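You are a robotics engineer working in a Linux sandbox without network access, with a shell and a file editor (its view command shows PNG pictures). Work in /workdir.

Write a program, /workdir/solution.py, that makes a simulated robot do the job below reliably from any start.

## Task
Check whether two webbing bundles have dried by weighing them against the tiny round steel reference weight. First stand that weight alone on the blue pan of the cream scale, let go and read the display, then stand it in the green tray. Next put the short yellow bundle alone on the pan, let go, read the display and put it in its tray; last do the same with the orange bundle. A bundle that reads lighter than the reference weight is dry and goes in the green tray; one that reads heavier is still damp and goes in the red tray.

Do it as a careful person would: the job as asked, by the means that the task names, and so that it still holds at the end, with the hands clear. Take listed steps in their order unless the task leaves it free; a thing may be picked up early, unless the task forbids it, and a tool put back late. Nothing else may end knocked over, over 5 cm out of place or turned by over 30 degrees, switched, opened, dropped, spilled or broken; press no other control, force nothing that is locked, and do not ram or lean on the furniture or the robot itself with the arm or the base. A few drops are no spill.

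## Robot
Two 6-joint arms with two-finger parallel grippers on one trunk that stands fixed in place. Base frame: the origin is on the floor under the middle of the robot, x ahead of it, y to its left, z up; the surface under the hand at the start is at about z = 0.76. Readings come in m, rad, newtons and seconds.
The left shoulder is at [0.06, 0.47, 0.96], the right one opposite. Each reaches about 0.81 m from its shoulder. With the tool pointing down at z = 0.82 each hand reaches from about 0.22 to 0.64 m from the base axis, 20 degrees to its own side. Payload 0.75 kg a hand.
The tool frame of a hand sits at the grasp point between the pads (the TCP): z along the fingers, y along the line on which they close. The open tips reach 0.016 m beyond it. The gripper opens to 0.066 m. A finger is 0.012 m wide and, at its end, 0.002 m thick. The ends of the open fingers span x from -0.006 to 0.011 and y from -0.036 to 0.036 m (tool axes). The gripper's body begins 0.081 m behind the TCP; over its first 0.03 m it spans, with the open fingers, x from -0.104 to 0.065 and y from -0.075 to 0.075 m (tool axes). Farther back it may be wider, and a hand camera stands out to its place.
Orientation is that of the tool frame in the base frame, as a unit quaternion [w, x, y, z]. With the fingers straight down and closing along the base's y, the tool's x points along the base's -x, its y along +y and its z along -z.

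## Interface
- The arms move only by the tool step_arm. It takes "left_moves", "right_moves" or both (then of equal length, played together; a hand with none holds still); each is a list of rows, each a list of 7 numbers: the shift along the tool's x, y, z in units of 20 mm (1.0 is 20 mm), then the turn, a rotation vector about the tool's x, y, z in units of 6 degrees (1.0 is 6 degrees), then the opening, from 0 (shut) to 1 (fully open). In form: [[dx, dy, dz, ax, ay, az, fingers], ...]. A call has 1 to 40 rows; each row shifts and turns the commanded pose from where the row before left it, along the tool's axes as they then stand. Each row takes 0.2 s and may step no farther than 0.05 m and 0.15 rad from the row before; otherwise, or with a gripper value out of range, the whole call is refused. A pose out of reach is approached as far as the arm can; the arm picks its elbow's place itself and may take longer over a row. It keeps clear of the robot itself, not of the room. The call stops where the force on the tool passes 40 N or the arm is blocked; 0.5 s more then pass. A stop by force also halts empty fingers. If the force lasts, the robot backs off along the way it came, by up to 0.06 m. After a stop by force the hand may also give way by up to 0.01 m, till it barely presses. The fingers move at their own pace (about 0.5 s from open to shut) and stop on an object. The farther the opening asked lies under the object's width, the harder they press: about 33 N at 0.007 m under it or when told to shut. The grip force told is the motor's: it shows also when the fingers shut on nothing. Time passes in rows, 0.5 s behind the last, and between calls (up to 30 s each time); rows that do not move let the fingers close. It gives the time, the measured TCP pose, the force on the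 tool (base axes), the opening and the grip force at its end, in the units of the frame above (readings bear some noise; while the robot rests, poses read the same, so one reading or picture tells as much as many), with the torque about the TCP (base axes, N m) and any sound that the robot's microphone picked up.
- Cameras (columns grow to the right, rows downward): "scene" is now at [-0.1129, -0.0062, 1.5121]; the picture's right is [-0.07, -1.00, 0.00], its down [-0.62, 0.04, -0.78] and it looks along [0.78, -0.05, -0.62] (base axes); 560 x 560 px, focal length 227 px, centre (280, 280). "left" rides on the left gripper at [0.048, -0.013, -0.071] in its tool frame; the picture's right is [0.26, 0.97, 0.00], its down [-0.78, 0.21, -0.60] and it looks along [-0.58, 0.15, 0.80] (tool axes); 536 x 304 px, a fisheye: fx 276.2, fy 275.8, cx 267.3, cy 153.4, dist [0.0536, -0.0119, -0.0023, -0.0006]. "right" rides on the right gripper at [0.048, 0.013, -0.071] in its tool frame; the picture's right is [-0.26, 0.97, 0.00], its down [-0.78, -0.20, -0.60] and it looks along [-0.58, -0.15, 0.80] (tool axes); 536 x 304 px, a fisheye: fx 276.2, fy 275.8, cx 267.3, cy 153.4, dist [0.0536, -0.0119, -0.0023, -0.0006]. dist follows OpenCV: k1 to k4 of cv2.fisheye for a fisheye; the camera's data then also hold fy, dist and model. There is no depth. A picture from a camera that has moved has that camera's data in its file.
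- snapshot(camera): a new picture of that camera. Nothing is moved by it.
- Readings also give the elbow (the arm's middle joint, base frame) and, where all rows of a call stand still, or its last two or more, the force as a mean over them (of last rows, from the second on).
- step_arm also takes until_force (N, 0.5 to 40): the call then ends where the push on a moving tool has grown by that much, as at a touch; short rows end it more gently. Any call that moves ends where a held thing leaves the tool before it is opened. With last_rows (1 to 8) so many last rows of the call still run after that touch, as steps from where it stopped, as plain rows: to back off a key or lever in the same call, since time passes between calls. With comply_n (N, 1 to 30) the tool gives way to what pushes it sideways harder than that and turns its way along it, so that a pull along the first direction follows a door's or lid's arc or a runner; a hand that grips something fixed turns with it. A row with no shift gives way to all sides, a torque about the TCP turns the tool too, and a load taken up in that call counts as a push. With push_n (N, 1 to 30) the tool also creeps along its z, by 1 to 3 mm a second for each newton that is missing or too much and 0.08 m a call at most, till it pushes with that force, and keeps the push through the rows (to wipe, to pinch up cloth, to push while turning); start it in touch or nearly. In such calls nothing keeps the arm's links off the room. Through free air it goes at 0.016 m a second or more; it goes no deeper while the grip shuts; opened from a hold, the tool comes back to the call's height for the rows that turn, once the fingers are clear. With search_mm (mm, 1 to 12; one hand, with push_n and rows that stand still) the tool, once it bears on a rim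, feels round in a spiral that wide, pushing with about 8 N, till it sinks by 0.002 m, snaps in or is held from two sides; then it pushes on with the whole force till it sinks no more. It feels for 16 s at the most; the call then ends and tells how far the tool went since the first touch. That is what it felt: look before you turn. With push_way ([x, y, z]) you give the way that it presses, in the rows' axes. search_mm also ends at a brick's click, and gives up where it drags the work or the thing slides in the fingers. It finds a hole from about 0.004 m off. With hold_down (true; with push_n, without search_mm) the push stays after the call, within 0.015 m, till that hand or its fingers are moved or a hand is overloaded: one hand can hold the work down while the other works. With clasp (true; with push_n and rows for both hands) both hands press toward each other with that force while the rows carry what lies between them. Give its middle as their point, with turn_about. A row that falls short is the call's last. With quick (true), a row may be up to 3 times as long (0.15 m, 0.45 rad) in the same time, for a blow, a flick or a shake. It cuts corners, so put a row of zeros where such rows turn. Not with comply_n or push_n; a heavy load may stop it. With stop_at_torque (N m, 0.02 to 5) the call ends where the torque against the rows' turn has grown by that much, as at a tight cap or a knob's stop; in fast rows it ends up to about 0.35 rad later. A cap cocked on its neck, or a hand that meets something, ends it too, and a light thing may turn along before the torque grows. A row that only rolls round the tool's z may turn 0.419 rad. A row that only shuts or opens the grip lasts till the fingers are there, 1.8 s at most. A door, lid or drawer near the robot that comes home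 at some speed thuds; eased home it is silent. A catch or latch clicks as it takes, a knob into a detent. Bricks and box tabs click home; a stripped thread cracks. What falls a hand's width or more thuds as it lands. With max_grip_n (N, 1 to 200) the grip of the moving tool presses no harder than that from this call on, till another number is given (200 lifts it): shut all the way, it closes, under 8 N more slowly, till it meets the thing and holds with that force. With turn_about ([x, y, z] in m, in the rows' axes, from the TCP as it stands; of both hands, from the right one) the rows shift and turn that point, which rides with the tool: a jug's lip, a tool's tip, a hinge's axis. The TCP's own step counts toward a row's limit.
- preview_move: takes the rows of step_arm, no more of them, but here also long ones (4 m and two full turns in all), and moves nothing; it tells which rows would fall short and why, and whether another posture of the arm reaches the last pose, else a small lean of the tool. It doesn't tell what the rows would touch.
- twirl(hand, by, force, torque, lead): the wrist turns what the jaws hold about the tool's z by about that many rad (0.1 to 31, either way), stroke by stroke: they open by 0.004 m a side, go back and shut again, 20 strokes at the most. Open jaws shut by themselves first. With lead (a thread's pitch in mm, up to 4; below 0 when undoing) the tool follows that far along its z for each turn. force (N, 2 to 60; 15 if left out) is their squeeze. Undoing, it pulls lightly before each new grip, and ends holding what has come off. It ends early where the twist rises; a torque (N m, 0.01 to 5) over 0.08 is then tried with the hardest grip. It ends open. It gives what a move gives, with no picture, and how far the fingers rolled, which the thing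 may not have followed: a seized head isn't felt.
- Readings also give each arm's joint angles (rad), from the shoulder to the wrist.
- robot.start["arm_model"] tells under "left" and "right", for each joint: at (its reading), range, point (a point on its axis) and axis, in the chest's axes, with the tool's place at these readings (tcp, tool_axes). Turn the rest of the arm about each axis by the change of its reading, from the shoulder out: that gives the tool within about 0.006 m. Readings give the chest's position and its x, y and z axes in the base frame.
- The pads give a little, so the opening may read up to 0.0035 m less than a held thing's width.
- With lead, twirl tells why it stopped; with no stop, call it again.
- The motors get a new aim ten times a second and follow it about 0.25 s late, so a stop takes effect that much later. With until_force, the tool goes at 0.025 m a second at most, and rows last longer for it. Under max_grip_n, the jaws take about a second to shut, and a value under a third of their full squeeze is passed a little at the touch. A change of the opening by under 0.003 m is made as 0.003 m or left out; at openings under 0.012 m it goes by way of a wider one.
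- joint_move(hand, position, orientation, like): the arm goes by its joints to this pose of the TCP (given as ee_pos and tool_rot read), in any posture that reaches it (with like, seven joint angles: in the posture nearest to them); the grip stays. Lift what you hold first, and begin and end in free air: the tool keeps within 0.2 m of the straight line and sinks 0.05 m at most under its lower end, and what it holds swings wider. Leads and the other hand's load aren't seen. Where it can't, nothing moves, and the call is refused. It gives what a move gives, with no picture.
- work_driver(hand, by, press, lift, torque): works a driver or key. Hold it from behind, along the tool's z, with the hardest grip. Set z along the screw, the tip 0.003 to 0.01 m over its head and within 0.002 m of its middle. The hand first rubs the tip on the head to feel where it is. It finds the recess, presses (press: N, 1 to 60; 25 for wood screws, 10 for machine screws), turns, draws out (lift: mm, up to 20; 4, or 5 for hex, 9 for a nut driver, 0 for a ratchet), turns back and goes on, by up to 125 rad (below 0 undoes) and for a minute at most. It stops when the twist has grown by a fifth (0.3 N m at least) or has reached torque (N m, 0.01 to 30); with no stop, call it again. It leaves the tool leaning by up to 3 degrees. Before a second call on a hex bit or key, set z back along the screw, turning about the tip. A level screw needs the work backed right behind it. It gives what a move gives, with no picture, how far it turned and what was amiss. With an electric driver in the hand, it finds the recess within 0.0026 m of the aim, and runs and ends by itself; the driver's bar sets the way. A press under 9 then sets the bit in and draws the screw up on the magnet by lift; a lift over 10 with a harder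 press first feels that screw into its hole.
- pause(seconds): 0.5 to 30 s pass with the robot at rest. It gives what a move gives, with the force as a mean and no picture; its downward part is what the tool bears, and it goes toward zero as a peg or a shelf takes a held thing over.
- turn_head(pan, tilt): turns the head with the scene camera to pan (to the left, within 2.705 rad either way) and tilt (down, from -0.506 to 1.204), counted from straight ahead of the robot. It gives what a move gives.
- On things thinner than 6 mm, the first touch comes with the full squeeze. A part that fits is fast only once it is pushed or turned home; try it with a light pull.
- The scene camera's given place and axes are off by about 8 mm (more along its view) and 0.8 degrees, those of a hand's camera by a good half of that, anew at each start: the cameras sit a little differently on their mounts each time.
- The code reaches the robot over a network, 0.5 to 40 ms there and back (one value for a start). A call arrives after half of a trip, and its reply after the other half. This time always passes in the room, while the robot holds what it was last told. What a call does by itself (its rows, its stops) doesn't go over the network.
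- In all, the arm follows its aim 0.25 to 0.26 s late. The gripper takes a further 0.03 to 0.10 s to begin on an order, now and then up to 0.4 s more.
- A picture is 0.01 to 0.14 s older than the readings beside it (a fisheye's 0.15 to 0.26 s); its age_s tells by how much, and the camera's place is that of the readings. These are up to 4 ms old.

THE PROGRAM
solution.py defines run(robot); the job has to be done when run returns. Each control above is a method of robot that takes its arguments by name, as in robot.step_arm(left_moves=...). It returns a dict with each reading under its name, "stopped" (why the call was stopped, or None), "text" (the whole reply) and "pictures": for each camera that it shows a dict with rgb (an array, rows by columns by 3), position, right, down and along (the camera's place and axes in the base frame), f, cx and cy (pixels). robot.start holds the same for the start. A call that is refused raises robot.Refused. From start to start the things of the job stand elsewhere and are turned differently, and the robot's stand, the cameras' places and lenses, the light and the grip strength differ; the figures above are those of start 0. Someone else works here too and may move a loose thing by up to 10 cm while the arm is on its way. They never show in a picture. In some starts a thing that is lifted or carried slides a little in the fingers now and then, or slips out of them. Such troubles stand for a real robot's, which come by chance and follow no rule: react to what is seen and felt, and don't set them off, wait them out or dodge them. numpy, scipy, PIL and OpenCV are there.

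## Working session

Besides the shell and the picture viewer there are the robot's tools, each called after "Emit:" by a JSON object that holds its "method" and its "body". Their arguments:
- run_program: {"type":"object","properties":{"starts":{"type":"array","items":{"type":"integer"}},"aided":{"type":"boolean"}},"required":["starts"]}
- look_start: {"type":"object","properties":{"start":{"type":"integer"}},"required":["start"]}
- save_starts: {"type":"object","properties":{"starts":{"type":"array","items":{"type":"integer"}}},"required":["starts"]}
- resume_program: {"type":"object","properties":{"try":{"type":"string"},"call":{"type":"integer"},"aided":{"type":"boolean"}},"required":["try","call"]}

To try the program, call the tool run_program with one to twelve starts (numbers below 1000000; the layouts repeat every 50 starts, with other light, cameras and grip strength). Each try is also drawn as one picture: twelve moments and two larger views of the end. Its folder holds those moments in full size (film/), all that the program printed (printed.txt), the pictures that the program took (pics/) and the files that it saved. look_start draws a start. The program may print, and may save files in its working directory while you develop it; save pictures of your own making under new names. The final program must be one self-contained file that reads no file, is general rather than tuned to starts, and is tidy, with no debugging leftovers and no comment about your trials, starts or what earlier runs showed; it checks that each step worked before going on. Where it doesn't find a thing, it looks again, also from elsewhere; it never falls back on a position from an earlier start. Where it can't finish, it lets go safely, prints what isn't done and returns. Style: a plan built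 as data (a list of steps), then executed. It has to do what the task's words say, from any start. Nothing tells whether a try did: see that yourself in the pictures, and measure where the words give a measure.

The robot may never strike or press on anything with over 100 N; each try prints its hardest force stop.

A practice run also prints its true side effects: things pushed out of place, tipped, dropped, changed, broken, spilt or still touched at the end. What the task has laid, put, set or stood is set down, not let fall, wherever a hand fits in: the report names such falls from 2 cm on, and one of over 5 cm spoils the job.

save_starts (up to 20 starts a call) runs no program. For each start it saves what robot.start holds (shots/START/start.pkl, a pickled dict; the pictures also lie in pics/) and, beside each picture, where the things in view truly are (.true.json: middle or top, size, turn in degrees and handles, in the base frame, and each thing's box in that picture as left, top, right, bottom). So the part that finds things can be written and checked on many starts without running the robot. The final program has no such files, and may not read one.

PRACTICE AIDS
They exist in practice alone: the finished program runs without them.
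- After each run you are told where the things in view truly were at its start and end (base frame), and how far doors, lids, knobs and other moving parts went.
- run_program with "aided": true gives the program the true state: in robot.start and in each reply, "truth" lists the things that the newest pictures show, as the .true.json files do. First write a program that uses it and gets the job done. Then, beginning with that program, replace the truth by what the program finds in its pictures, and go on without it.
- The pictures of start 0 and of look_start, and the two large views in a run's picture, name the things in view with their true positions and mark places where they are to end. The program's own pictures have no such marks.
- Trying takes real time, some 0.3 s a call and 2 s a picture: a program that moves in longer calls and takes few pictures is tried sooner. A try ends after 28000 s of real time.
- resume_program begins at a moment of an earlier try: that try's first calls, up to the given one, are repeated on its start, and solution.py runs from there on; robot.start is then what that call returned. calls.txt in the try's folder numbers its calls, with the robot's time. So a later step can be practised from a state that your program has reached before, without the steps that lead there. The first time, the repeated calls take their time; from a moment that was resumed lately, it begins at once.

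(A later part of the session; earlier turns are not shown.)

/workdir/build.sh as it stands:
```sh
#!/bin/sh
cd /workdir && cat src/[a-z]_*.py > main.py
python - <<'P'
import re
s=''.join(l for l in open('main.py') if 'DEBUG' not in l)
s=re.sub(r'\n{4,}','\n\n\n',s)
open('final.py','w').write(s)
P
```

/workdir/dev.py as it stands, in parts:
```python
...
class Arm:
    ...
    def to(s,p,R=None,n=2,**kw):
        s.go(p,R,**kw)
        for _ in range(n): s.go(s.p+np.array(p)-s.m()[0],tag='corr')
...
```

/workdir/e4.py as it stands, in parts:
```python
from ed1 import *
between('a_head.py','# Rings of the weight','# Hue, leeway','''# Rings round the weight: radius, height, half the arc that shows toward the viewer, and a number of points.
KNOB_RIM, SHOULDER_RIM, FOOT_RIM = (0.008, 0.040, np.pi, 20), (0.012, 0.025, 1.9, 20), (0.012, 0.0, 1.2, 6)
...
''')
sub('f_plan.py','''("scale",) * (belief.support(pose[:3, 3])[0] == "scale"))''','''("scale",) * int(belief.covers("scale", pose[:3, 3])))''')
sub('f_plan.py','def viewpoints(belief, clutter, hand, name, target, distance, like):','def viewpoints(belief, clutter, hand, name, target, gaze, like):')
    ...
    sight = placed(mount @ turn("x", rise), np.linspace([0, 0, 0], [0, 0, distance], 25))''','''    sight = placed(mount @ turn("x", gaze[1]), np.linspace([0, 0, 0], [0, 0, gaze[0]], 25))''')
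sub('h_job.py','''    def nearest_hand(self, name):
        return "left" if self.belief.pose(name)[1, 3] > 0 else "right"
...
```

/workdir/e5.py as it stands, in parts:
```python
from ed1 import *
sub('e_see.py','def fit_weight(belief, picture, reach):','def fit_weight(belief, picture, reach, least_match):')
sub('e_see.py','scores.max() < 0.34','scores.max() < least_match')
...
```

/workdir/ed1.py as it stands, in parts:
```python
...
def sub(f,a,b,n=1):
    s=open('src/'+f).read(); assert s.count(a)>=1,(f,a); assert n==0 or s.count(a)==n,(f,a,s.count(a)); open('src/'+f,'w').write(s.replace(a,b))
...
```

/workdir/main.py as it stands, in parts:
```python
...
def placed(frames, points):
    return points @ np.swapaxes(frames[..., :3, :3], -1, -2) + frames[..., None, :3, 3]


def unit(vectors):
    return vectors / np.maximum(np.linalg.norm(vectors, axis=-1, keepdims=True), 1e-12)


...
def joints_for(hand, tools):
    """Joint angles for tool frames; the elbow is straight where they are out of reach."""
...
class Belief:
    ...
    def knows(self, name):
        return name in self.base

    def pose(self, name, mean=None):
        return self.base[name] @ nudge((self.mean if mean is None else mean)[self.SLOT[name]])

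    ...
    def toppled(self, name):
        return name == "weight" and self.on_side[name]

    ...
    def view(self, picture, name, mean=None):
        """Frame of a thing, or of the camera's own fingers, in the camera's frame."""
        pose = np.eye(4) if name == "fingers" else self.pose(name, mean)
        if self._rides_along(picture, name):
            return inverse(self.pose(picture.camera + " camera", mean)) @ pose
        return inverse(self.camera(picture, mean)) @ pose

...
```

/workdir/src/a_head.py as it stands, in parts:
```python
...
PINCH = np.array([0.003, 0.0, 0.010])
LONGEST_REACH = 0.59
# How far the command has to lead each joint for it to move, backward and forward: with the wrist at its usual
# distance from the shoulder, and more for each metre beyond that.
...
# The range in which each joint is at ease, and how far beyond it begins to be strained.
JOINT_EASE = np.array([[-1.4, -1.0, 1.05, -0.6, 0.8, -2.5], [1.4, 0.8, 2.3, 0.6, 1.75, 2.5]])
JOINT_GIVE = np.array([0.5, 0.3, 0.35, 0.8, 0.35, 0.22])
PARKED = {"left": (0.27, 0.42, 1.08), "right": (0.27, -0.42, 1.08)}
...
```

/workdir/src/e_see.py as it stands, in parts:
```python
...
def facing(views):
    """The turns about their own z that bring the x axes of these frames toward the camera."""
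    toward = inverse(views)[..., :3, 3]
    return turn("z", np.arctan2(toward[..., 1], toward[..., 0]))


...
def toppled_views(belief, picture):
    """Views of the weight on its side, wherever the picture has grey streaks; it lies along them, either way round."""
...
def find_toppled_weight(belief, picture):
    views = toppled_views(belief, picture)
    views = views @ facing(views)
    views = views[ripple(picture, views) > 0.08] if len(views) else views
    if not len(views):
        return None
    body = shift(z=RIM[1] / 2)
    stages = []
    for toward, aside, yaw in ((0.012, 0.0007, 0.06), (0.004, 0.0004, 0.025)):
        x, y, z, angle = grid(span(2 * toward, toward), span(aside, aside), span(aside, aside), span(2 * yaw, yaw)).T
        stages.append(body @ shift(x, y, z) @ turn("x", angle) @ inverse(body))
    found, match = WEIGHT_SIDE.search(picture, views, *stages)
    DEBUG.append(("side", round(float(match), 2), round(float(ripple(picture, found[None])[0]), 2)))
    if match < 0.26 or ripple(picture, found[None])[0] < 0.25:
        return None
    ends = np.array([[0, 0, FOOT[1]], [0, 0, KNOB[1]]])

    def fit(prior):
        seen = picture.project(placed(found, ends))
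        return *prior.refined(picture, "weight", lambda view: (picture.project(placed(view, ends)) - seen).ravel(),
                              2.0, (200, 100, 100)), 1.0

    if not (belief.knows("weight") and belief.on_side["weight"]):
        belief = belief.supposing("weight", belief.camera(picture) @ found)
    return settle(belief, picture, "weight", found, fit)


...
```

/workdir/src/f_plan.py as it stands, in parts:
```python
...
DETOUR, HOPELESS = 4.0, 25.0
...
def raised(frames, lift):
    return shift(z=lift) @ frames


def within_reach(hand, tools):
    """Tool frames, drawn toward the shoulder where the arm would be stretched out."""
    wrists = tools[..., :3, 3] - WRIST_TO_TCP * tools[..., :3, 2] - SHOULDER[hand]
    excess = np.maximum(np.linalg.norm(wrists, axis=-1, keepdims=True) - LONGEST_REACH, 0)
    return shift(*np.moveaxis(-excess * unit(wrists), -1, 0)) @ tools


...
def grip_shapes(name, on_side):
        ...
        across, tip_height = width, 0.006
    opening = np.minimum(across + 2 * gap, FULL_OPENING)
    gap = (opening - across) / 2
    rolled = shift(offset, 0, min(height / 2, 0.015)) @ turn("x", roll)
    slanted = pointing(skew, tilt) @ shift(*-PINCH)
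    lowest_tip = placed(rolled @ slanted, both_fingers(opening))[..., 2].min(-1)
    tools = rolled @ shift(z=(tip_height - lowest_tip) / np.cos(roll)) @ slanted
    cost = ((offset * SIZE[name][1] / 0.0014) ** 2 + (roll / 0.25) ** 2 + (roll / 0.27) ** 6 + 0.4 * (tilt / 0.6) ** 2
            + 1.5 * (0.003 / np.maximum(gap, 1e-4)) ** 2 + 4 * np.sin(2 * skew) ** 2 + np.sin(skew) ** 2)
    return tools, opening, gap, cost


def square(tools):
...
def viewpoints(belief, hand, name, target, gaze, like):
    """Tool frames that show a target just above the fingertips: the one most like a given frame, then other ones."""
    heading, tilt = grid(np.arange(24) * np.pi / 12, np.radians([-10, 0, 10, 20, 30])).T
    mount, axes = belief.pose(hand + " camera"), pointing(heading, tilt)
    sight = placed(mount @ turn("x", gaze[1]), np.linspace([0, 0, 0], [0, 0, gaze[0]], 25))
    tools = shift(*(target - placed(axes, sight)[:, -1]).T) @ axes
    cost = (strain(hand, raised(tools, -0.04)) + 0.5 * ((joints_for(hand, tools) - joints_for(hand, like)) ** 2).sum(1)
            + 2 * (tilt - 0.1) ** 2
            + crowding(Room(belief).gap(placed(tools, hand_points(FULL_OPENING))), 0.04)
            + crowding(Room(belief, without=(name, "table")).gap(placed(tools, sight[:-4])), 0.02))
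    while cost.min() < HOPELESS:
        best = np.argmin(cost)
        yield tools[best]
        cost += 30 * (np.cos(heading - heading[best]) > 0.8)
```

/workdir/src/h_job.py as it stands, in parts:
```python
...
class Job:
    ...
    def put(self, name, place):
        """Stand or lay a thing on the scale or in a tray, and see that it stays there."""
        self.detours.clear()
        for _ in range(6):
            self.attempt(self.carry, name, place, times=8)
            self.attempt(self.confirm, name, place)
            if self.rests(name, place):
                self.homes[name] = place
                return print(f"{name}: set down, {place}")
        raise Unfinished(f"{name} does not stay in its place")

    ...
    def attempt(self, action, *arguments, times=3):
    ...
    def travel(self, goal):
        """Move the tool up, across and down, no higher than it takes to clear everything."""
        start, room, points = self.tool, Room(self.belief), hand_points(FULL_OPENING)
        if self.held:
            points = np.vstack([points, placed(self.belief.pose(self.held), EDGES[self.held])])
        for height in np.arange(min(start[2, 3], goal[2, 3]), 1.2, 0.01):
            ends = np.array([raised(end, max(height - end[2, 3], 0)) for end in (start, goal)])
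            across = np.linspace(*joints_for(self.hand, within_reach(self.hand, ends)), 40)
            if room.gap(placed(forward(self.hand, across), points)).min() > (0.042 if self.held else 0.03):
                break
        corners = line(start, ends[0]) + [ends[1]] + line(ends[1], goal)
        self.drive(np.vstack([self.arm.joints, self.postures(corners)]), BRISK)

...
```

View /workdir/v/m.png

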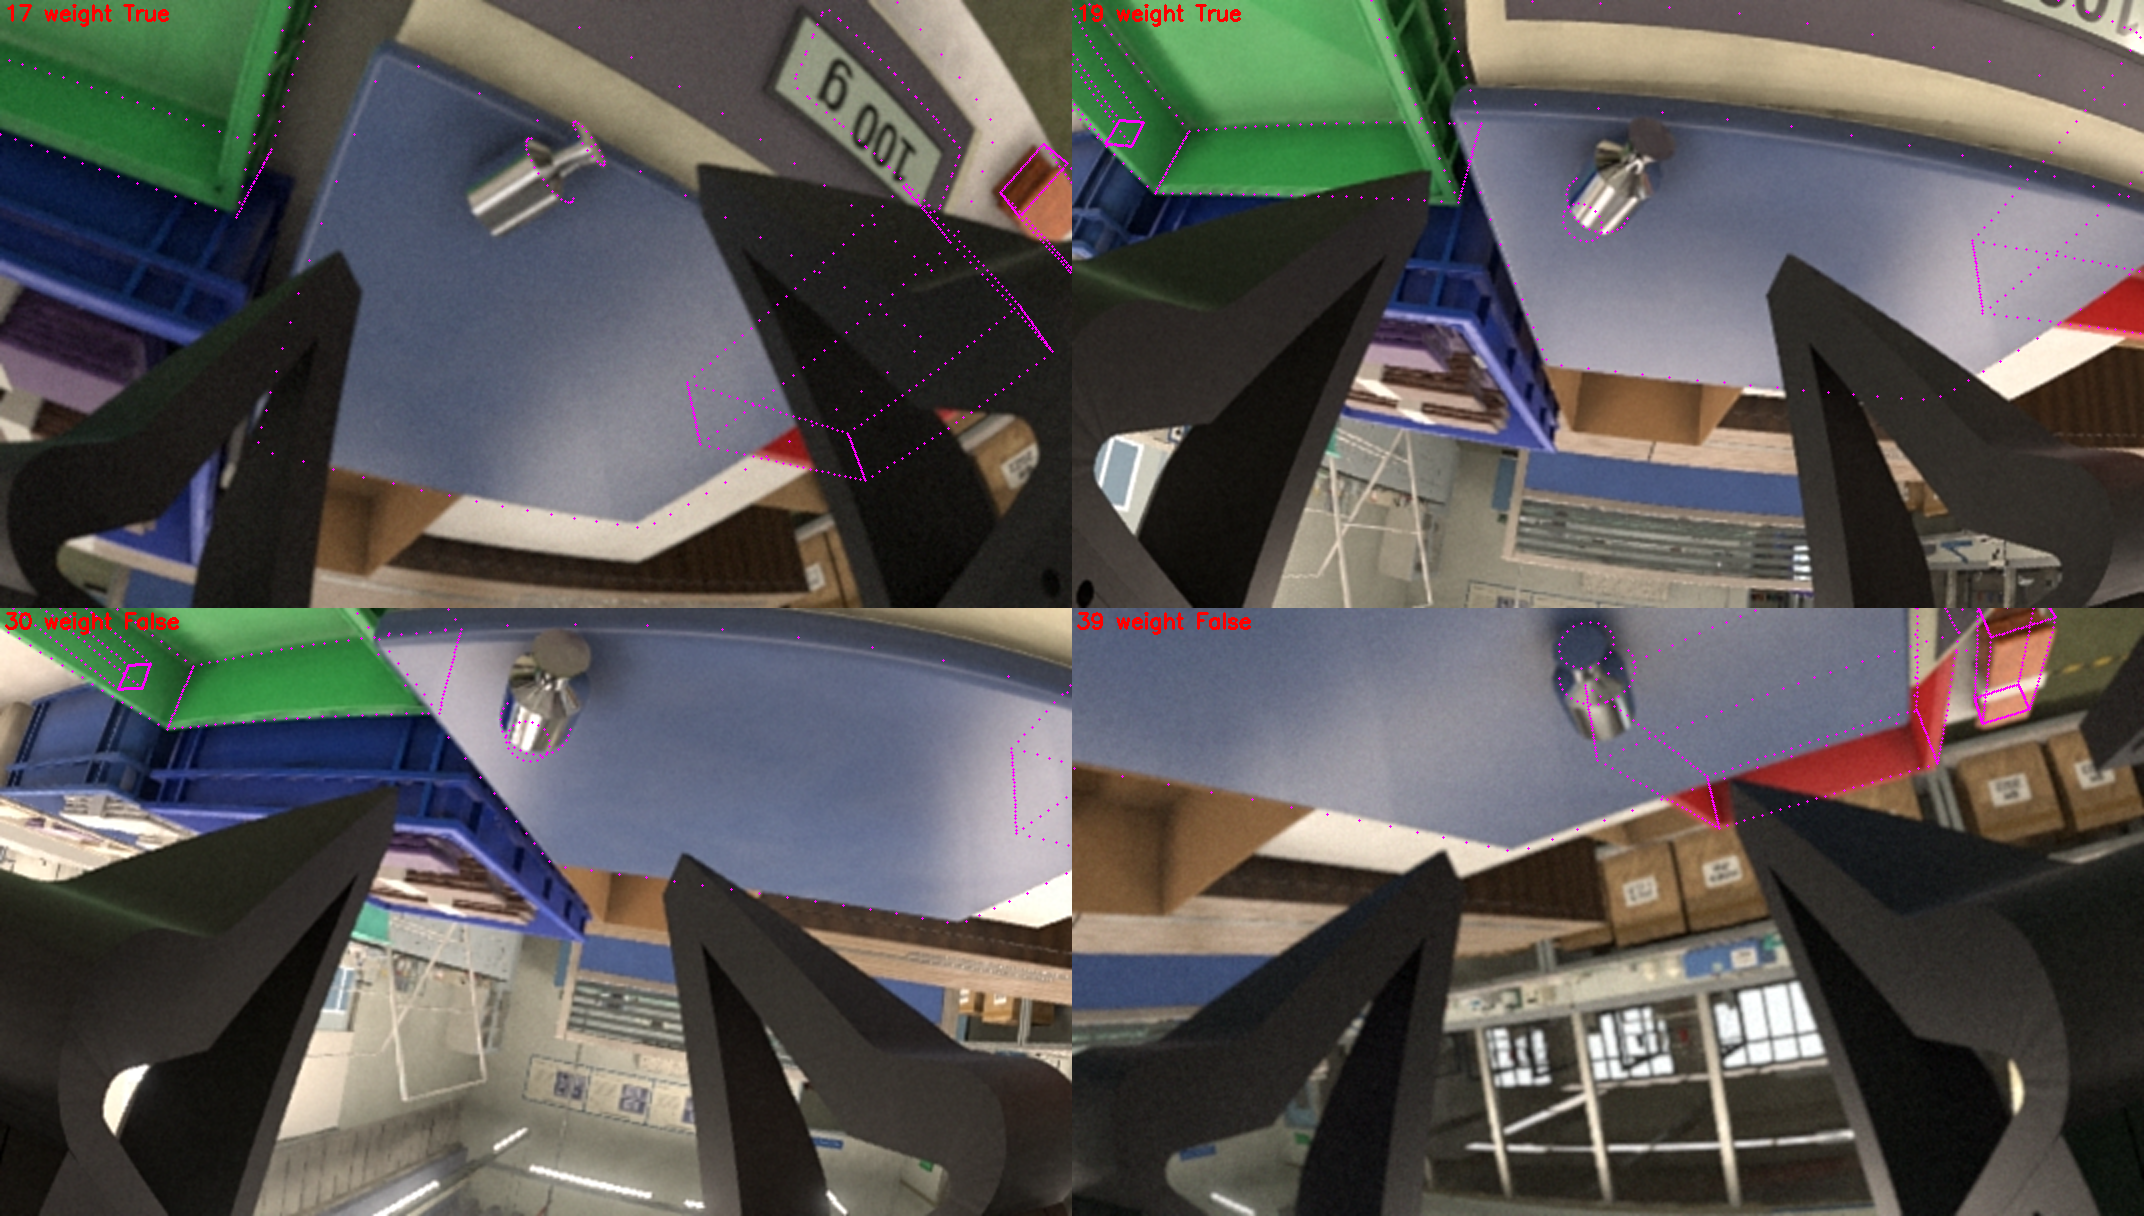

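```bash
cd /workdir && cat t_lie.py | head -40; cat src/b_geom.py | sed -n 60,120p
```

```text
from cal2 import *
import glob,sys,time
from devlog import true_of
LYING=shift(0.02,0,0.012)@turn('y',-np.pi/2)
def lying_views(belief,picture,clutter):
    camera=belief.camera(picture); pixels=grid(*(np.arange(0.0,size,2) for size in picture.size))
    field=picture.sample(cv2.GaussianBlur(picture.edge_field,(0,0),5),pixels.reshape(-1,picture.size[1]//2,2)).reshape(-1,2)
    grey=cv2.blur((picture.hsv[...,1]<70).astype(np.float32)*~behind_fingers(belief,picture),(9,9))[pixels[:,1].astype(int),pixels[:,0].astype(int)]
    keep=(np.linalg.norm(field,axis=1)>0.1)&(grey>0.6); pixels,field=pixels[keep],field[keep]
    spots,idx=belief.resting_at(picture,pixels,0.012)
    near=np.linalg.norm(spots-camera[:3,3],axis=1)<0.35; spots,idx=spots[near],idx[near]
    if not len(spots): return []
    sights=np.linspace(spots+[0,0,0.012],spots+0.15*unit(camera[:3,3]-spots),16,axis=1)
    near=Room(belief,clutter,without=('weight','table')).gap(sights)>0.003; spots,idx=spots[near],idx[near]
    angle=np.arctan2(field[idx,1],field[idx,0])/2
    ahead=belief.on_level(picture,pixels[idx]+np.c_[-np.sin(angle),np.cos(angle)],spots[:,2]+0.012)-spots
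    yaw=np.arctan2(ahead[:,1],ahead[:,0])
    poses=(shift(*spots.T)@turn('z',np.array([yaw,yaw+np.pi]))@shift(0.0125,0,0.012)@turn('y',-np.pi/2)).reshape(-1,4,4)
    return inverse(camera)@poses
def ripple(picture,views):
    grey=picture.sample(picture.smooth,picture.project(placed(views,WEIGHT_FLANK))).min(-1).reshape(len(views),-1,6)
    across=np.diff(grey,axis=1); steady=np.maximum(np.abs(across.mean(2))-across.std(2),0)*np.sign(across.mean(2))
    return np.minimum(np.maximum(steady,0).sum(1),np.maximum(-steady,0).sum(1))/np.percentile(picture.smooth.min(2),90)
ims=[];neg=[]
for run in sys.argv[1:]:
  L=pickle.load(open(sorted(glob.glob(f'runs/*{run}'))[-1]+'/log.pkl','rb')); k=0
  for i,e in enumerate(L[:75]):
    p=e['p']
    if p.camera=='scene' or e['held']: continue
    t=true_of(e['truth'],'weight'); b=e['b'] or e['b0']; t0=time.time()
    V=lying_views(b,p,e['crates'])
    if not len(V): continue
    V=V@facing(V); px=.2/276; rp=ripple(p,V); V=V[rp>0.08]
    if not len(V): continue
    st=grid(span(px,px),span(px,px),span(.024,.008),span(.12,.06)); steps=shift(st[:,2],st[:,0],st[:,1]+.0125)@turn('x',st[:,3])@shift(z=-.0125)
    best,sc=WEIGHT_SIDE_SHINE.search(p,V,steps); r=ripple(p,best[None])[0]; mid=placed(b.camera(p)@best,np.array([[0,0,.02]]))[0]
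    lying=t and t['tilt']>30; err=np.linalg.norm(mid-t['centre']) if t else 9; vis=False
    if t: C=placed(inverse(b.camera(p)),np.array([t['centre']])); c=p.project(C)[0]; d=np.linalg.norm(C); vis=p.shows(c,15) and d<.35 and not behind_fingers(b,p)[int(c[1]),int(c[0])]
    c=p.project(placed(best,WEIGHT_SIDE_SHINE.points)); m=c.mean(0); z=min(160/np.ptp(c,axis=0).max(),8); im=cv2.warpAffine(p.rgb,np.c_[z*np.eye(2),130-z*m],(260,260),flags=cv2.INTER_CUBIC)
    for u,v in (c-m)*z+130: cv2.circle(im,(int(u),int(v)),1,(255,0,255),-1)


def pointing(heading, tilt):
    """Tool orientation that points down, with the tips leaning by tilt toward the heading."""
    return turn("z", heading) @ turn("y", np.pi - tilt)


def forward(hand, joints):
    """Tool frames for joint angles. Both arms count their angles the way the right one does."""
    q = np.moveaxis(joints, -1, 0)
    elbow = shift(*SHOULDER[hand]) @ turn("z", q[0]) @ turn("y", q[1]) @ shift(*UPPER_ARM)
    wrist = elbow @ turn("y", q[2]) @ shift(z=FOREARM)
    return wrist @ turn("z", q[3]) @ turn("y", q[4]) @ turn("z", q[5]) @ shift(z=WRIST_TO_TCP)


def joints_for(hand, tools):
    """Joint angles for tool frames; the elbow is straight where they are out of reach."""
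    x, y, z = np.moveaxis(tools[..., :3, 3] - WRIST_TO_TCP * tools[..., :3, 2] - SHOULDER[hand], -1, 0)
    upper, crook = np.linalg.norm(UPPER_ARM), np.arctan2(UPPER_ARM[0], UPPER_ARM[2])
    bend = np.arccos(np.clip((x * x + y * y + z * z - upper ** 2 - FOREARM ** 2) / (2 * upper * FOREARM), -1, 1))
    waist = np.arctan2(y, x)
    lean = np.arctan2(np.hypot(x, y), z) - np.arctan2(FOREARM * np.sin(bend), upper + FOREARM * np.cos(bend))
    rest = turn("y", -lean - bend) @ turn("z", -waist) @ tools
    return np.stack([waist, lean - crook, bend + crook, np.arctan2(rest[..., 1, 2], rest[..., 0, 2]),
                     np.arccos(np.clip(rest[..., 2, 2], -1, 1)), np.arctan2(rest[..., 2, 1], -rest[..., 2, 0])], -1)


def box_edges(low, high, step=0.012):
    """Points along the twelve edges of a box."""
    points = grid(*(np.linspace(a, b, 2 + int((b - a) / step)) for a, b in zip(low, high)))
    return points[(np.isclose(points, low) | np.isclose(points, high)).sum(1) >= 2]


def bounds(size):
    return size * [-0.5, -0.5, 0], size * [0.5, 0.5, 1]


def middle_of(name, poses):
    return placed(poses, SIZE[name][None] * [0, 0, 0.5])[..., 0, :]


def posture(name, on_side):
    """A thing's frame over the spot where it rests. On its side, the weight has its knob toward +x."""
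    if not on_side:
        return np.eye(4)
    if name == "weight":
        return shift(-RIM[1] / 2, 0, RIM[0]) @ turn("y", np.pi / 2) @ turn("z", np.pi)
    return shift(0, SIZE[name][2] / 2, SIZE[name][1] / 2) @ turn("x", np.pi / 2)


def section(name, on_side):
    """Width and height of a thing as it rests."""
    _, width, height = SIZE[name]
    return (width, height) if not on_side else (width, width) if name == "weight" else (height, width)


def finger_points(opening, side):
    """Points along the edges of one finger, in the tool frame."""
    z = np.linspace(FINGER_CUTS[0, 0], FINGER_CUTS[-1, 0], 16)
    low, high, thickness = (np.interp(-z, -FINGER_CUTS[:, 0], FINGER_CUTS[:, k]) for k in (1, 2, 3))
    return np.vstack([np.c_[x, side * (opening / 2 + y), z] for x in (low, high) for y in (0 * z, thickness)])
```

```bash
cd /workdir && python - <<'P'
from ed1 import *
sub('a_head.py','LONGEST_REACH = 0.59\n','# The wrist stays this near its shoulder: on a straighter arm the elbow\'s friction reads as a great force.\nLONGEST_REACH = 0.578\n')
sub('a_head.py','''JOINT_EASE = np.array([[-1.4, -1.0, 1.05, -0.6, 0.8, -2.5], [1.4, 0.8, 2.3, 0.6, 1.75, 2.5]])
JOINT_GIVE = np.array([0.5, 0.3, 0.35, 0.8, 0.35, 0.22])''','''JOINT_EASE = np.array([[-1.4, -1.0, 1.1, -0.6, 0.8, -2.5], [1.4, 0.8, 2.4, 0.6, 1.75, 2.5]])
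JOINT_GIVE = np.array([0.5, 0.3, 0.25, 0.8, 0.35, 0.22])''')
sub('f_plan.py','''            + 1.5 * (0.003 / np.maximum(gap, 1e-4)) ** 2 + 4 * np.sin(2 * skew) ** 2 + np.sin(skew) ** 2)
''','''            + 1.5 * (0.003 / np.maximum(gap, 1e-4)) ** 2 + 4 * np.sin(2 * skew) ** 2 + np.sin(skew) ** 2)
    if name == "weight" and on_side:
        cost += (np.maximum(tilt - 0.3, 0) / 0.2) ** 2  # the camera would see it from too low
''')
sub('f_plan.py','''    while cost.min() < HOPELESS:
''','''    if belief.knows(name) and belief.toppled(name):
        cost += 12 * (unit(target - placed(tools, sight)[:, 0]) @ belief.pose(name)[:3, 2]) ** 2
    while cost.min() < HOPELESS:
''')
sub('e_see.py','''    views = toppled_views(belief, picture)
    views = views @ facing(views)
''','''    """Find the weight on its side. Seen nearly end on, it is taken to point the way it was believed to."""
    views, known = toppled_views(belief, picture), belief.knows("weight") and belief.toppled("weight")
    if known:
        end_on = np.abs(np.sum(unit(views[:, :3, 3]) * views[:, :3, 2], axis=1)) > 0.45
        views = views[~end_on | (views[:, :3, 2] @ belief.view(picture, "weight")[:3, 2] > 0)]
    views = views @ facing(views)
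''')
sub('e_see.py','''    if not (belief.knows("weight") and belief.on_side["weight"]):
''','''    if not known:
''')
sub('h_job.py','self.attempt(self.carry, name, place, times=8)','self.attempt(self.carry, name, place, times=12)')
P
./build.sh; python t_plan.py n 0 6 27 | cut -c1-200; python t_plan.py x 0 | cut -c1-200; python t_plan.py p 0 1| cut -c1-200
```

```text
0   wei sca sca r C0.8 [ 0.364 -0.496  0.785] hd  75 tilt 34 roll  0 op56 clr 31 off -1 q6 -2.5 -> [ 0.534 -0.028  0.889] hd  45 tilt 34 roll  0 c0.1 clr47 [ 1.1  0.   0.7 -0.1] 0.2s
   wei gre gre r C0.6 [ 0.534 -0.028  0.889] hd  45 tilt 34 roll  0 op56 clr 47 off -1 q6 -0.1 -> [ 0.45  -0.21   0.789] hd  90 tilt 34 roll  0 c0.2 clr33 [ 1.8  0.9  0.7 -1.9] 0.2s
   yel sca ben** r C7.0 [ 0.495 -0.461  0.788] hd -12 tilt 10 roll  9 op57 clr  8 off-21 q6 -0.0 -> [ 0.423 -0.605  0.788] hd  28 tilt 10 roll  9 c0.2 clr36 [ 1.9  0.3  0.8 -1.2] 2.5s
   yel sca sca r C1.4 [ 0.407 -0.612  0.786] hd-150 tilt 40 roll  0 op64 clr 16 off -4 q6 2.6 -> [ 0.562 -0.014  0.89 ] hd  30 tilt 40 roll  0 c0.3 clr38 [ 1.  -0.3  0.7  0.4] 1.2s
   yel gre gre r C2.6 [ 0.563 -0.017  0.893] hd  23 tilt 39 roll  9 op66 clr 36 off -4 q6 0.3 -> [ 0.414 -0.269  0.793] hd  98 tilt 39 roll  9 c1.4 clr17 [ 1.8  0.8  1.1 -2.1] 2.2s
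   ora sca sca l C7.5 [0.35  0.322 0.786] hd -90 tilt 30 roll  0 op66 clr -3 off  2 q6 2.3 -> [0.578 0.126 0.89 ] hd  -0 tilt 30 roll  0 c0.3 clr55 [ 1.1  0.4  0.9 -0.9] 0.4s
   ora red red l C2.5 [0.578 0.126 0.89 ] hd  -0 tilt 30 roll  0 op66 clr 55 off  2 q6 -0.9 -> [0.547 0.332 0.79 ] hd -90 tilt 30 roll  0 c0.6 clr20 [ 1.5 -0.6  1.   1.9] 0.2s
6   wei sca sca r C0.9 [ 0.333 -0.479  0.785] hd  60 tilt 34 roll  0 op56 clr 18 off -2 q6 -2.5 -> [ 0.534 -0.029  0.889] hd  45 tilt 34 roll  0 c0.0 clr47 [ 1.1  0.   0.7 -0.1] 0.2s
   wei gre gre r C0.6 [ 0.534 -0.029  0.889] hd  45 tilt 34 roll  0 op56 clr 47 off -2 q6 -0.1 -> [ 0.45  -0.21   0.789] hd  90 tilt 34 roll  0 c0.2 clr33 [ 1.8  0.9  0.7 -1.9] 0.1s
   yel sca ben** r C6.2 [ 0.46  -0.464  0.788] hd -12 tilt 10 roll  9 op57 clr 11 off 11 q6 -0.1 -> [ 0.427 -0.61   0.788] hd  28 tilt 10 roll  9 c0.2 clr32 [ 1.9  0.3  0.8 -1.2] 2.6s
   yel sca sca r C1.3 [ 0.414 -0.617  0.788] hd  26 tilt 40 roll  4 op66 clr 14 off -4 q6 -2.2 -> [ 0.562 -0.016  0.892] hd  26 tilt 40 roll  4 c0.2 clr37 [ 1.  -0.2  0.6  0.4] 1.3s
   yel gre gre r C2.4 [ 0.562 -0.016  0.892] hd  26 tilt 40 roll  4 op66 clr 37 off -4 q6 0.4 -> [ 0.426 -0.268  0.792] hd 116 tilt 40 roll  4 c1.6 clr17 [ 1.7  0.7  1.2 -2.2] 2.1s
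   ora sca sca l C4.8 [0.349 0.347 0.786] hd  81 tilt 40 roll  0 op66 clr  4 off-14 q6 -2.6 -> [0.57  0.038 0.89 ] hd -45 tilt 40 roll  0 c0.0 clr38 [ 1.1 -0.1  0.6  0.2] 0.3s
   ora red red l C5.1 [0.584 0.024 0.89 ] hd -45 tilt 40 roll  0 op66 clr 38 off  6 q6 0.2 -> [0.547 0.324 0.79 ] hd -90 tilt 40 roll  0 c1.9 clr10 [ 1.5 -0.8  1.   2. ] 0.4s
27   wei sca sca r C4.8 [ 0.311 -0.404  0.786] hd  60 tilt 27 roll  0 op56 clr  3 off -1 q6 -2.4 -> [ 0.52  -0.042  0.89 ] hd  60 tilt 27 roll  0 c0.4 clr58 [ 1.   0.2  0.9 -0.4] 0.2s
   wei gre gre r C0.4 [ 0.52  -0.042  0.89 ] hd  45 tilt 27 roll  0 op56 clr 58 off -1 q6 -0.1 -> [ 0.45  -0.209  0.79 ] hd  90 tilt 27 roll  0 c0.1 clr33 [ 1.8  0.7  0.7 -1.7] 0.2s
   yel sca ben** r C7.0 [ 0.495 -0.461  0.788] hd -12 tilt 10 roll  9 op57 clr  8 off-21 q6 -0.0 -> [ 0.423 -0.605  0.788] hd  28 tilt 10 roll  9 c0.2 clr36 [ 1.9  0.3  0.8 -1.2] 2.8s
   yel sca sca r C1.3 [ 0.407 -0.612  0.786] hd-150 tilt 40 roll  0 op64 clr 16 off -4 q6 2.6 -> [ 0.562 -0.015  0.89 ] hd  30 tilt 40 roll  0 c0.3 clr38 [ 1.  -0.3  0.7  0.4] 1.4s
   yel gre gre r C2.6 [ 0.562 -0.015  0.89 ] hd  30 tilt 40 roll  0 op64 clr 38 off -4 q6 0.4 -> [ 0.46  -0.306  0.79 ] hd -45 tilt 40 roll  0 c1.8 clr13 [ 1.9 -1.   0.9  2.2] 2.8s
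   ora sca sca l C2.4 [0.32  0.381 0.786] hd -85 tilt 30 roll  0 op66 clr 24 off -2 q6 2.4 -> [0.578 0.125 0.89 ] hd  -0 tilt 30 roll  0 c0.3 clr55 [ 1.1  0.4  1.  -0.9] 0.4s
   ora red red l C2.5 [0.578 0.125 0.89 ] hd  -0 tilt 30 roll  0 op66 clr 55 off -2 q6 -0.9 -> [0.547 0.332 0.79 ] hd -90 tilt 30 roll  0 c0.6 clr20 [ 1.5 -0.6  1.   1.9] 0.2s
0   wei sca sca r C0.8 [ 0.364 -0.496  0.785] hd  75 tilt 34 roll  0 op56 clr 31 off -1 q6 -2.5 -> [ 0.534 -0.028  0.889] hd  45 tilt 34 roll  0 c0.1 clr47 [ 1.1  0.   0.7 -0.1] 0.2s
   wei gre gre r C0.6 [ 0.534 -0.028  0.889] hd  45 tilt 34 roll  0 op56 clr 47 off -1 q6 -0.1 -> [ 0.45  -0.21   0.789] hd  90 tilt 34 roll  0 c0.2 clr33 [ 1.8  0.9  0.7 -1.9] 0.2s
   yel sca ben** r C7.0 [ 0.495 -0.461  0.788] hd -12 tilt 10 roll  9 op57 clr  8 off-21 q6 -0.0 -> [ 0.423 -0.605  0.788] hd  28 tilt 10 roll  9 c0.2 clr36 [ 1.9  0.3  0.8 -1.2] 2.7s
   yel sca sca r C1.4 [ 0.407 -0.612  0.786] hd-150 tilt 40 roll  0 op64 clr 16 off -4 q6 2.6 -> [ 0.562 -0.014  0.89 ] hd  30 tilt 40 roll  0 c0.3 clr38 [ 1.  -0.3  0.7  0.4] 1.3s
   yel red sca* r C5.5 [ 0.552 -0.018  0.892] hd  34 tilt 40 roll -4 op66 clr 37 off-14 q6 0.5 -> [0.505 0.001 0.892] hd  94 tilt 40 roll -4 c0.7 clr37 [ 1.   0.6  0.9 -1.2] 1.1s
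   yel red red l C1.4 [0.504 0.018 0.894] hd -95 tilt 30 roll  9 op66 clr 52 off  2 q6 1.1 -> [0.534 0.341 0.794] hd  40 tilt 30 roll  9 c0.4 clr30 [ 1.5  0.7  1.  -1.6] 1.0s
   ora sca sca l C7.5 [0.35  0.322 0.786] hd -90 tilt 30 roll  0 op66 clr -3 off  2 q6 2.3 -> [0.578 0.126 0.89 ] hd  -0 tilt 30 roll  0 c0.3 clr55 [ 1.1  0.4  0.9 -0.9] 0.5s
   ora gre sca* l C10.8 [0.576 0.126 0.89 ] hd  -0 tilt 40 roll  0 op66 clr 38 off  4 q6 -1.1 -> [0.506 0.02  0.89 ] hd -90 tilt 40 roll  0 c4.7 clr38 [ 1.  -0.7  1.   1.2] 0.8s
   ora gre ben** r C8.6 [ 0.506 -0.009  0.89 ] hd  90 tilt 40 roll  0 op66 clr 38 off-24 q6 -1.2 -> [ 0.444 -0.56   0.786] hd -90 tilt 40 roll  0 c0.5 clr38 [ 2.  -0.9  0.9  2.3] 1.2s
   ora gre gre r C2.7 [ 0.444 -0.586  0.786] hd -90 tilt 10 roll  0 op66 clr 40 off  1 q6 1.6 -> [ 0.451 -0.309  0.79 ] hd  -0 tilt 10 roll  0 c1.1 clr32 [ 1.9 -0.1  0.6  0.5] 0.4s
0   wei sca sca r C5.3 [ 0.486 -0.044  0.881] hd -66 tilt-41 roll  0 op52 clr  5 off  5 q6 1.5 -> [ 0.546 -0.013  0.887] hd  15 tilt 49 roll  0 c0.4 clr20 [ 1.1 -0.8  0.6  1.2] 0.4s
   wei gre Ssca** l C7.8 [0.485 0.085 0.885] hd -45 tilt 18 roll  0 op54 clr 60 off  9 q6 0.1 -> [0.521 0.106 0.885] hd  -0 tilt 18 roll  0 c0.4 clr60 [ 1.1  0.2  1.1 -0.8] 3.6s
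   wei gre sca* l C6.3 [0.521 0.109 0.881] hd  90 tilt-41 roll  0 op52 clr 55 off  5 q6 -1.6 -> [ 0.506 -0.008  0.887] hd -90 tilt 49 roll  0 c1.5 clr20 [ 1.  -0.9  0.9  1.4] 1.7s
   wei gre gre r C0.6 [ 0.504 -0.014  0.889] hd  45 tilt 34 roll  0 op56 clr 47 off -2 q6 0.0 -> [ 0.45  -0.21   0.789] hd  90 tilt 34 roll  0 c0.2 clr33 [ 1.8  0.9  0.7 -1.9] 0.2s
   wei sca Ssca** l C10.4 [0.574 0.037 0.881] hd 124 tilt-37 roll  0 op58 clr 32 off  5 q6 -2.6 -> [0.539 0.102 0.881] hd-165 tilt-37 roll  0 c0.3 clr32 [1.1 0.7 1.  1.8] 2.7s
   wei sca sca l C1.2 [0.545 0.108 0.881] hd 120 tilt-41 roll  0 op52 clr 29 off  5 q6 -2.2 -> [0.565 0.117 0.887] hd -90 tilt 49 roll  0 c0.2 clr24 [ 1.1 -0.9  1.1  1.6] 0.3s
   wei gre sca* l C6.6 [0.519 0.05  0.881] hd 122 tilt-41 roll  0 op52 clr 21 off  5 q6 -2.4 -> [ 0.506 -0.008  0.887] hd -90 tilt 49 roll  0 c1.5 clr20 [ 1.  -0.9  0.9  1.4] 1.7s
   wei gre gre r C0.6 [ 0.504 -0.014  0.889] hd  45 tilt 34 roll  0 op56 clr 47 off -2 q6 0.0 -> [ 0.45  -0.21   0.789] hd  90 tilt 34 roll  0 c0.2 clr33 [ 1.8  0.9  0.7 -1.9] 0.2s
1   wei sca Ssca** l C8.0 [0.498 0.106 0.885] hd   1 tilt 18 roll  0 op54 clr 60 off  9 q6 -0.9 -> [0.528 0.109 0.885] hd -75 tilt 18 roll  0 c0.6 clr60 [ 1.  -0.2  1.1  0.8] 3.5s
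   wei sca sca l C1.0 [0.525 0.108 0.881] hd-165 tilt-41 roll  0 op52 clr 21 off  5 q6 1.6 -> [0.565 0.116 0.887] hd -90 tilt 49 roll  0 c0.2 clr24 [ 1.1 -0.9  1.1  1.6] 0.3s
   wei gre Ssca** l C11.9 [0.596 0.021 0.88 ] hd 123 tilt-46 roll  0 op45 clr  6 off  4 q6 -2.5 -> [0.547 0.109 0.88 ] hd 112 tilt-46 roll  0 c0.3 clr31 [ 1.4 -0.9  0.6 -1.8] 3.1s
   wei gre sca* l C6.3 [0.55  0.108 0.881] hd  90 tilt-41 roll  0 op52 clr 55 off  5 q6 -1.7 -> [ 0.506 -0.009  0.887] hd -90 tilt 49 roll  0 c1.5 clr20 [ 1.  -0.9  0.9  1.4] 1.5s
   wei gre gre r C0.6 [ 0.504 -0.015  0.889] hd  45 tilt 34 roll  0 op56 clr 47 off -2 q6 0.0 -> [ 0.45  -0.21   0.789] hd  90 tilt 34 roll  0 c0.2 clr33 [ 1.8  0.9  0.7 -1.9] 0.2s
   wei sca Ssca** l C10.2 [0.618 0.08  0.88 ] hd 127 tilt-46 roll -0 op56 clr  6 off  4 q6 -2.4 -> [0.544 0.12  0.88 ] hd  82 tilt-46 roll -0 c0.2 clr50 [ 1.1 -0.9  1.2 -1.5] 2.4s
   wei sca sca l C1.0 [0.54  0.111 0.881] hd 180 tilt-41 roll  0 op52 clr 21 off  5 q6 1.9 -> [0.565 0.116 0.887] hd -90 tilt 49 roll  0 c0.2 clr24 [ 1.1 -0.9  1.1  1.6] 0.3s
   wei gre Ssca** r C14.3 [ 0.613 -0.029  0.88 ] hd-154 tilt-46 roll -0 op57 clr  6 off  4 q6 -2.6 -> [ 0.542 -0.017  0.88 ] hd-113 tilt-46 roll -0 c0.5 clr25 [1.2 0.7 0.6 2.1] 3.0s
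   wei gre Sben** r C9.9 [ 0.541 -0.015  0.881] hd-120 tilt-37 roll -0 op58 clr 34 off  5 q6 2.6 -> [ 0.367 -0.611  0.777] hd-150 tilt-37 roll -0 c0.6 clr25 [2.4 1.3 0.6 0.7] 3.5s
   wei gre gre r C1.7 [ 0.373 -0.603  0.777] hd 105 tilt-41 roll  0 op52 clr 13 off  5 q6 -0.5 -> [ 0.462 -0.349  0.787] hd -75 tilt 49 roll  0 c0.4 clr24 [ 1.7 -0.8  1.3  2.4] 9.2s
```

```bash
cd /workdir && python - <<'P'
from ed1 import *
sub('a_head.py','# The wrist stays this near its shoulder: on a straighter arm the elbow\'s friction reads as a great force.\nLONGEST_REACH = 0.578\n','# The wrist stays this near its shoulder, at work and on the way: on a straight arm friction reads as a great force.\nLONGEST_REACH, EASY_REACH = 0.59, 0.565\n')
sub('a_head.py','''JOINT_EASE = np.array([[-1.4, -1.0, 1.1, -0.6, 0.8, -2.5], [1.4, 0.8, 2.4, 0.6, 1.75, 2.5]])
JOINT_GIVE = np.array([0.5, 0.3, 0.25, 0.8, 0.35, 0.22])''','''JOINT_EASE = np.array([[-1.4, -1.0, 1.05, -0.6, 0.8, -2.5], [1.4, 0.8, 2.3, 0.6, 1.75, 2.5]])
JOINT_GIVE = np.array([0.5, 0.3, 0.35, 0.8, 0.35, 0.22])''')
sub('f_plan.py','def within_reach(hand, tools):','def within_reach(hand, tools, reach=LONGEST_REACH):')
sub('f_plan.py','keepdims=True) - LONGEST_REACH, 0)','keepdims=True) - reach, 0)')
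sub('h_job.py','''            ends = np.array([raised(end, max(height - end[2, 3], 0)) for end in (start, goal)])
            across = np.linspace(*joints_for(self.hand, within_reach(self.hand, ends)), 40)
''','''            ends = np.array([raised(end, max(height - end[2, 3], 0)) for end in (start, goal)])
            ends = within_reach(self.hand, ends, EASY_REACH)
            across = np.linspace(*joints_for(self.hand, ends), 40)
''')
P
./build.sh; python t_plan.py n 0 6 27 | cut -c1-200
```

```text
0   wei sca sca r C0.7 [ 0.364 -0.496  0.785] hd  75 tilt 34 roll  0 op56 clr 31 off -1 q6 -2.5 -> [ 0.534 -0.014  0.889] hd  45 tilt 34 roll  0 c0.0 clr47 [ 1.   0.   0.7 -0. ] 0.2s
   wei gre gre r C0.6 [ 0.534 -0.014  0.889] hd  45 tilt 34 roll  0 op56 clr 47 off -1 q6 -0.0 -> [ 0.45  -0.21   0.789] hd  90 tilt 34 roll  0 c0.2 clr33 [ 1.8  0.9  0.7 -1.9] 0.1s
   yel sca sca r C6.5 [ 0.464 -0.457  0.79 ] hd -15 tilt 19 roll 14 op52 clr  8 off 11 q6 -0.5 -> [ 0.555 -0.058  0.894] hd  -5 tilt 19 roll 14 c1.1 clr52 [ 0.8 -0.1  1.   0.8] 1.1s
   yel gre gre r C1.8 [ 0.553 -0.056  0.894] hd  -5 tilt 30 roll  9 op66 clr 50 off 12 q6 1.0 -> [ 0.416 -0.277  0.794] hd 100 tilt 30 roll  9 c0.8 clr25 [ 1.8  0.6  1.  -1.9] 1.2s
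   ora sca sca l C7.2 [0.349 0.331 0.788] hd -92 tilt 20 roll  4 op66 clr  2 off 11 q6 2.0 -> [0.52  0.067 0.892] hd -92 tilt 20 roll  4 c0.3 clr60 [ 0.9 -0.3  1.2  1. ] 0.3s
   ora red red l C2.6 [0.521 0.059 0.89 ] hd -90 tilt 30 roll  0 op66 clr 55 off  2 q6 1.1 -> [0.547 0.332 0.79 ] hd -90 tilt 30 roll  0 c0.6 clr20 [ 1.5 -0.6  1.   1.9] 0.2s
6   wei sca sca r C0.9 [ 0.334 -0.478  0.786] hd  60 tilt 27 roll  0 op56 clr 18 off -1 q6 -2.3 -> [ 0.534 -0.028  0.89 ] hd  45 tilt 27 roll  0 c0.2 clr58 [ 0.9  0.   0.9 -0.1] 0.2s
   wei gre gre r C0.6 [ 0.534 -0.028  0.89 ] hd  45 tilt 27 roll  0 op56 clr 58 off -1 q6 -0.1 -> [ 0.45  -0.209  0.79 ] hd  90 tilt 27 roll  0 c0.1 clr33 [ 1.8  0.7  0.7 -1.7] 0.2s
   yel sca sca r C5.5 [ 0.43  -0.461  0.79 ] hd -12 tilt 10 roll 14 op58 clr 11 off-19 q6 -0.3 -> [ 0.532 -0.073  0.894] hd  -2 tilt 10 roll 14 c3.0 clr41 [0.8 0.1 1.2 0.7] 1.1s
   yel gre gre r C1.2 [ 0.548 -0.07   0.892] hd  -3 tilt 30 roll  4 op66 clr 41 off -2 q6 1.0 -> [ 0.461 -0.308  0.792] hd -48 tilt 30 roll  4 c0.7 clr23 [ 1.9 -0.8  0.7  2.1] 0.8s
   ora sca sca l C4.7 [0.347 0.339 0.786] hd  81 tilt 30 roll  0 op66 clr  5 off-22 q6 -2.5 -> [0.564 0.072 0.89 ] hd -45 tilt 30 roll  0 c0.0 clr55 [ 1.  -0.1  0.8  0.2] 0.3s
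   ora red red l C2.8 [0.578 0.057 0.89 ] hd -45 tilt 30 roll  0 op66 clr 55 off -2 q6 0.2 -> [0.547 0.332 0.79 ] hd -90 tilt 30 roll  0 c0.6 clr20 [ 1.5 -0.6  1.   1.9] 0.2s
27   wei sca sca r C4.2 [ 0.313 -0.402  0.785] hd  15 tilt 10 roll  0 op56 clr 15 off  1 q6 0.0 -> [ 0.493 -0.068  0.889] hd  15 tilt 10 roll  0 c2.9 clr60 [ 0.8 -0.1  1.3  0.5] 0.1s
   wei gre gre r C0.3 [ 0.491 -0.069  0.889] hd  45 tilt 20 roll  0 op56 clr 60 off -0 q6 -0.0 -> [ 0.45  -0.207  0.789] hd  90 tilt 20 roll  0 c0.1 clr33 [ 1.7  0.5  0.7 -1.5] 0.1s
   yel sca sca r C6.4 [ 0.464 -0.457  0.79 ] hd -15 tilt 19 roll 14 op52 clr  8 off 11 q6 -0.5 -> [ 0.555 -0.059  0.894] hd  -5 tilt 19 roll 14 c1.0 clr52 [ 0.8 -0.1  1.   0.8] 1.0s
   yel gre gre r C1.9 [ 0.563 -0.057  0.894] hd  -5 tilt 30 roll  9 op66 clr 49 off  2 q6 0.9 -> [ 0.46  -0.309  0.794] hd -50 tilt 30 roll  9 c0.9 clr20 [ 2.  -0.9  0.6  2.2] 1.4s
   ora sca sca l C2.3 [0.32  0.381 0.786] hd -85 tilt 30 roll  0 op66 clr 24 off -2 q6 2.4 -> [0.521 0.058 0.89 ] hd -90 tilt 30 roll  0 c0.2 clr55 [ 0.9 -0.5  1.1  1.1] 0.3s
   ora red red l C2.6 [0.521 0.058 0.89 ] hd -90 tilt 30 roll  0 op66 clr 55 off -2 q6 1.1 -> [0.547 0.332 0.79 ] hd -90 tilt 30 roll  0 c0.6 clr20 [ 1.5 -0.6  1.   1.9] 0.2s
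```

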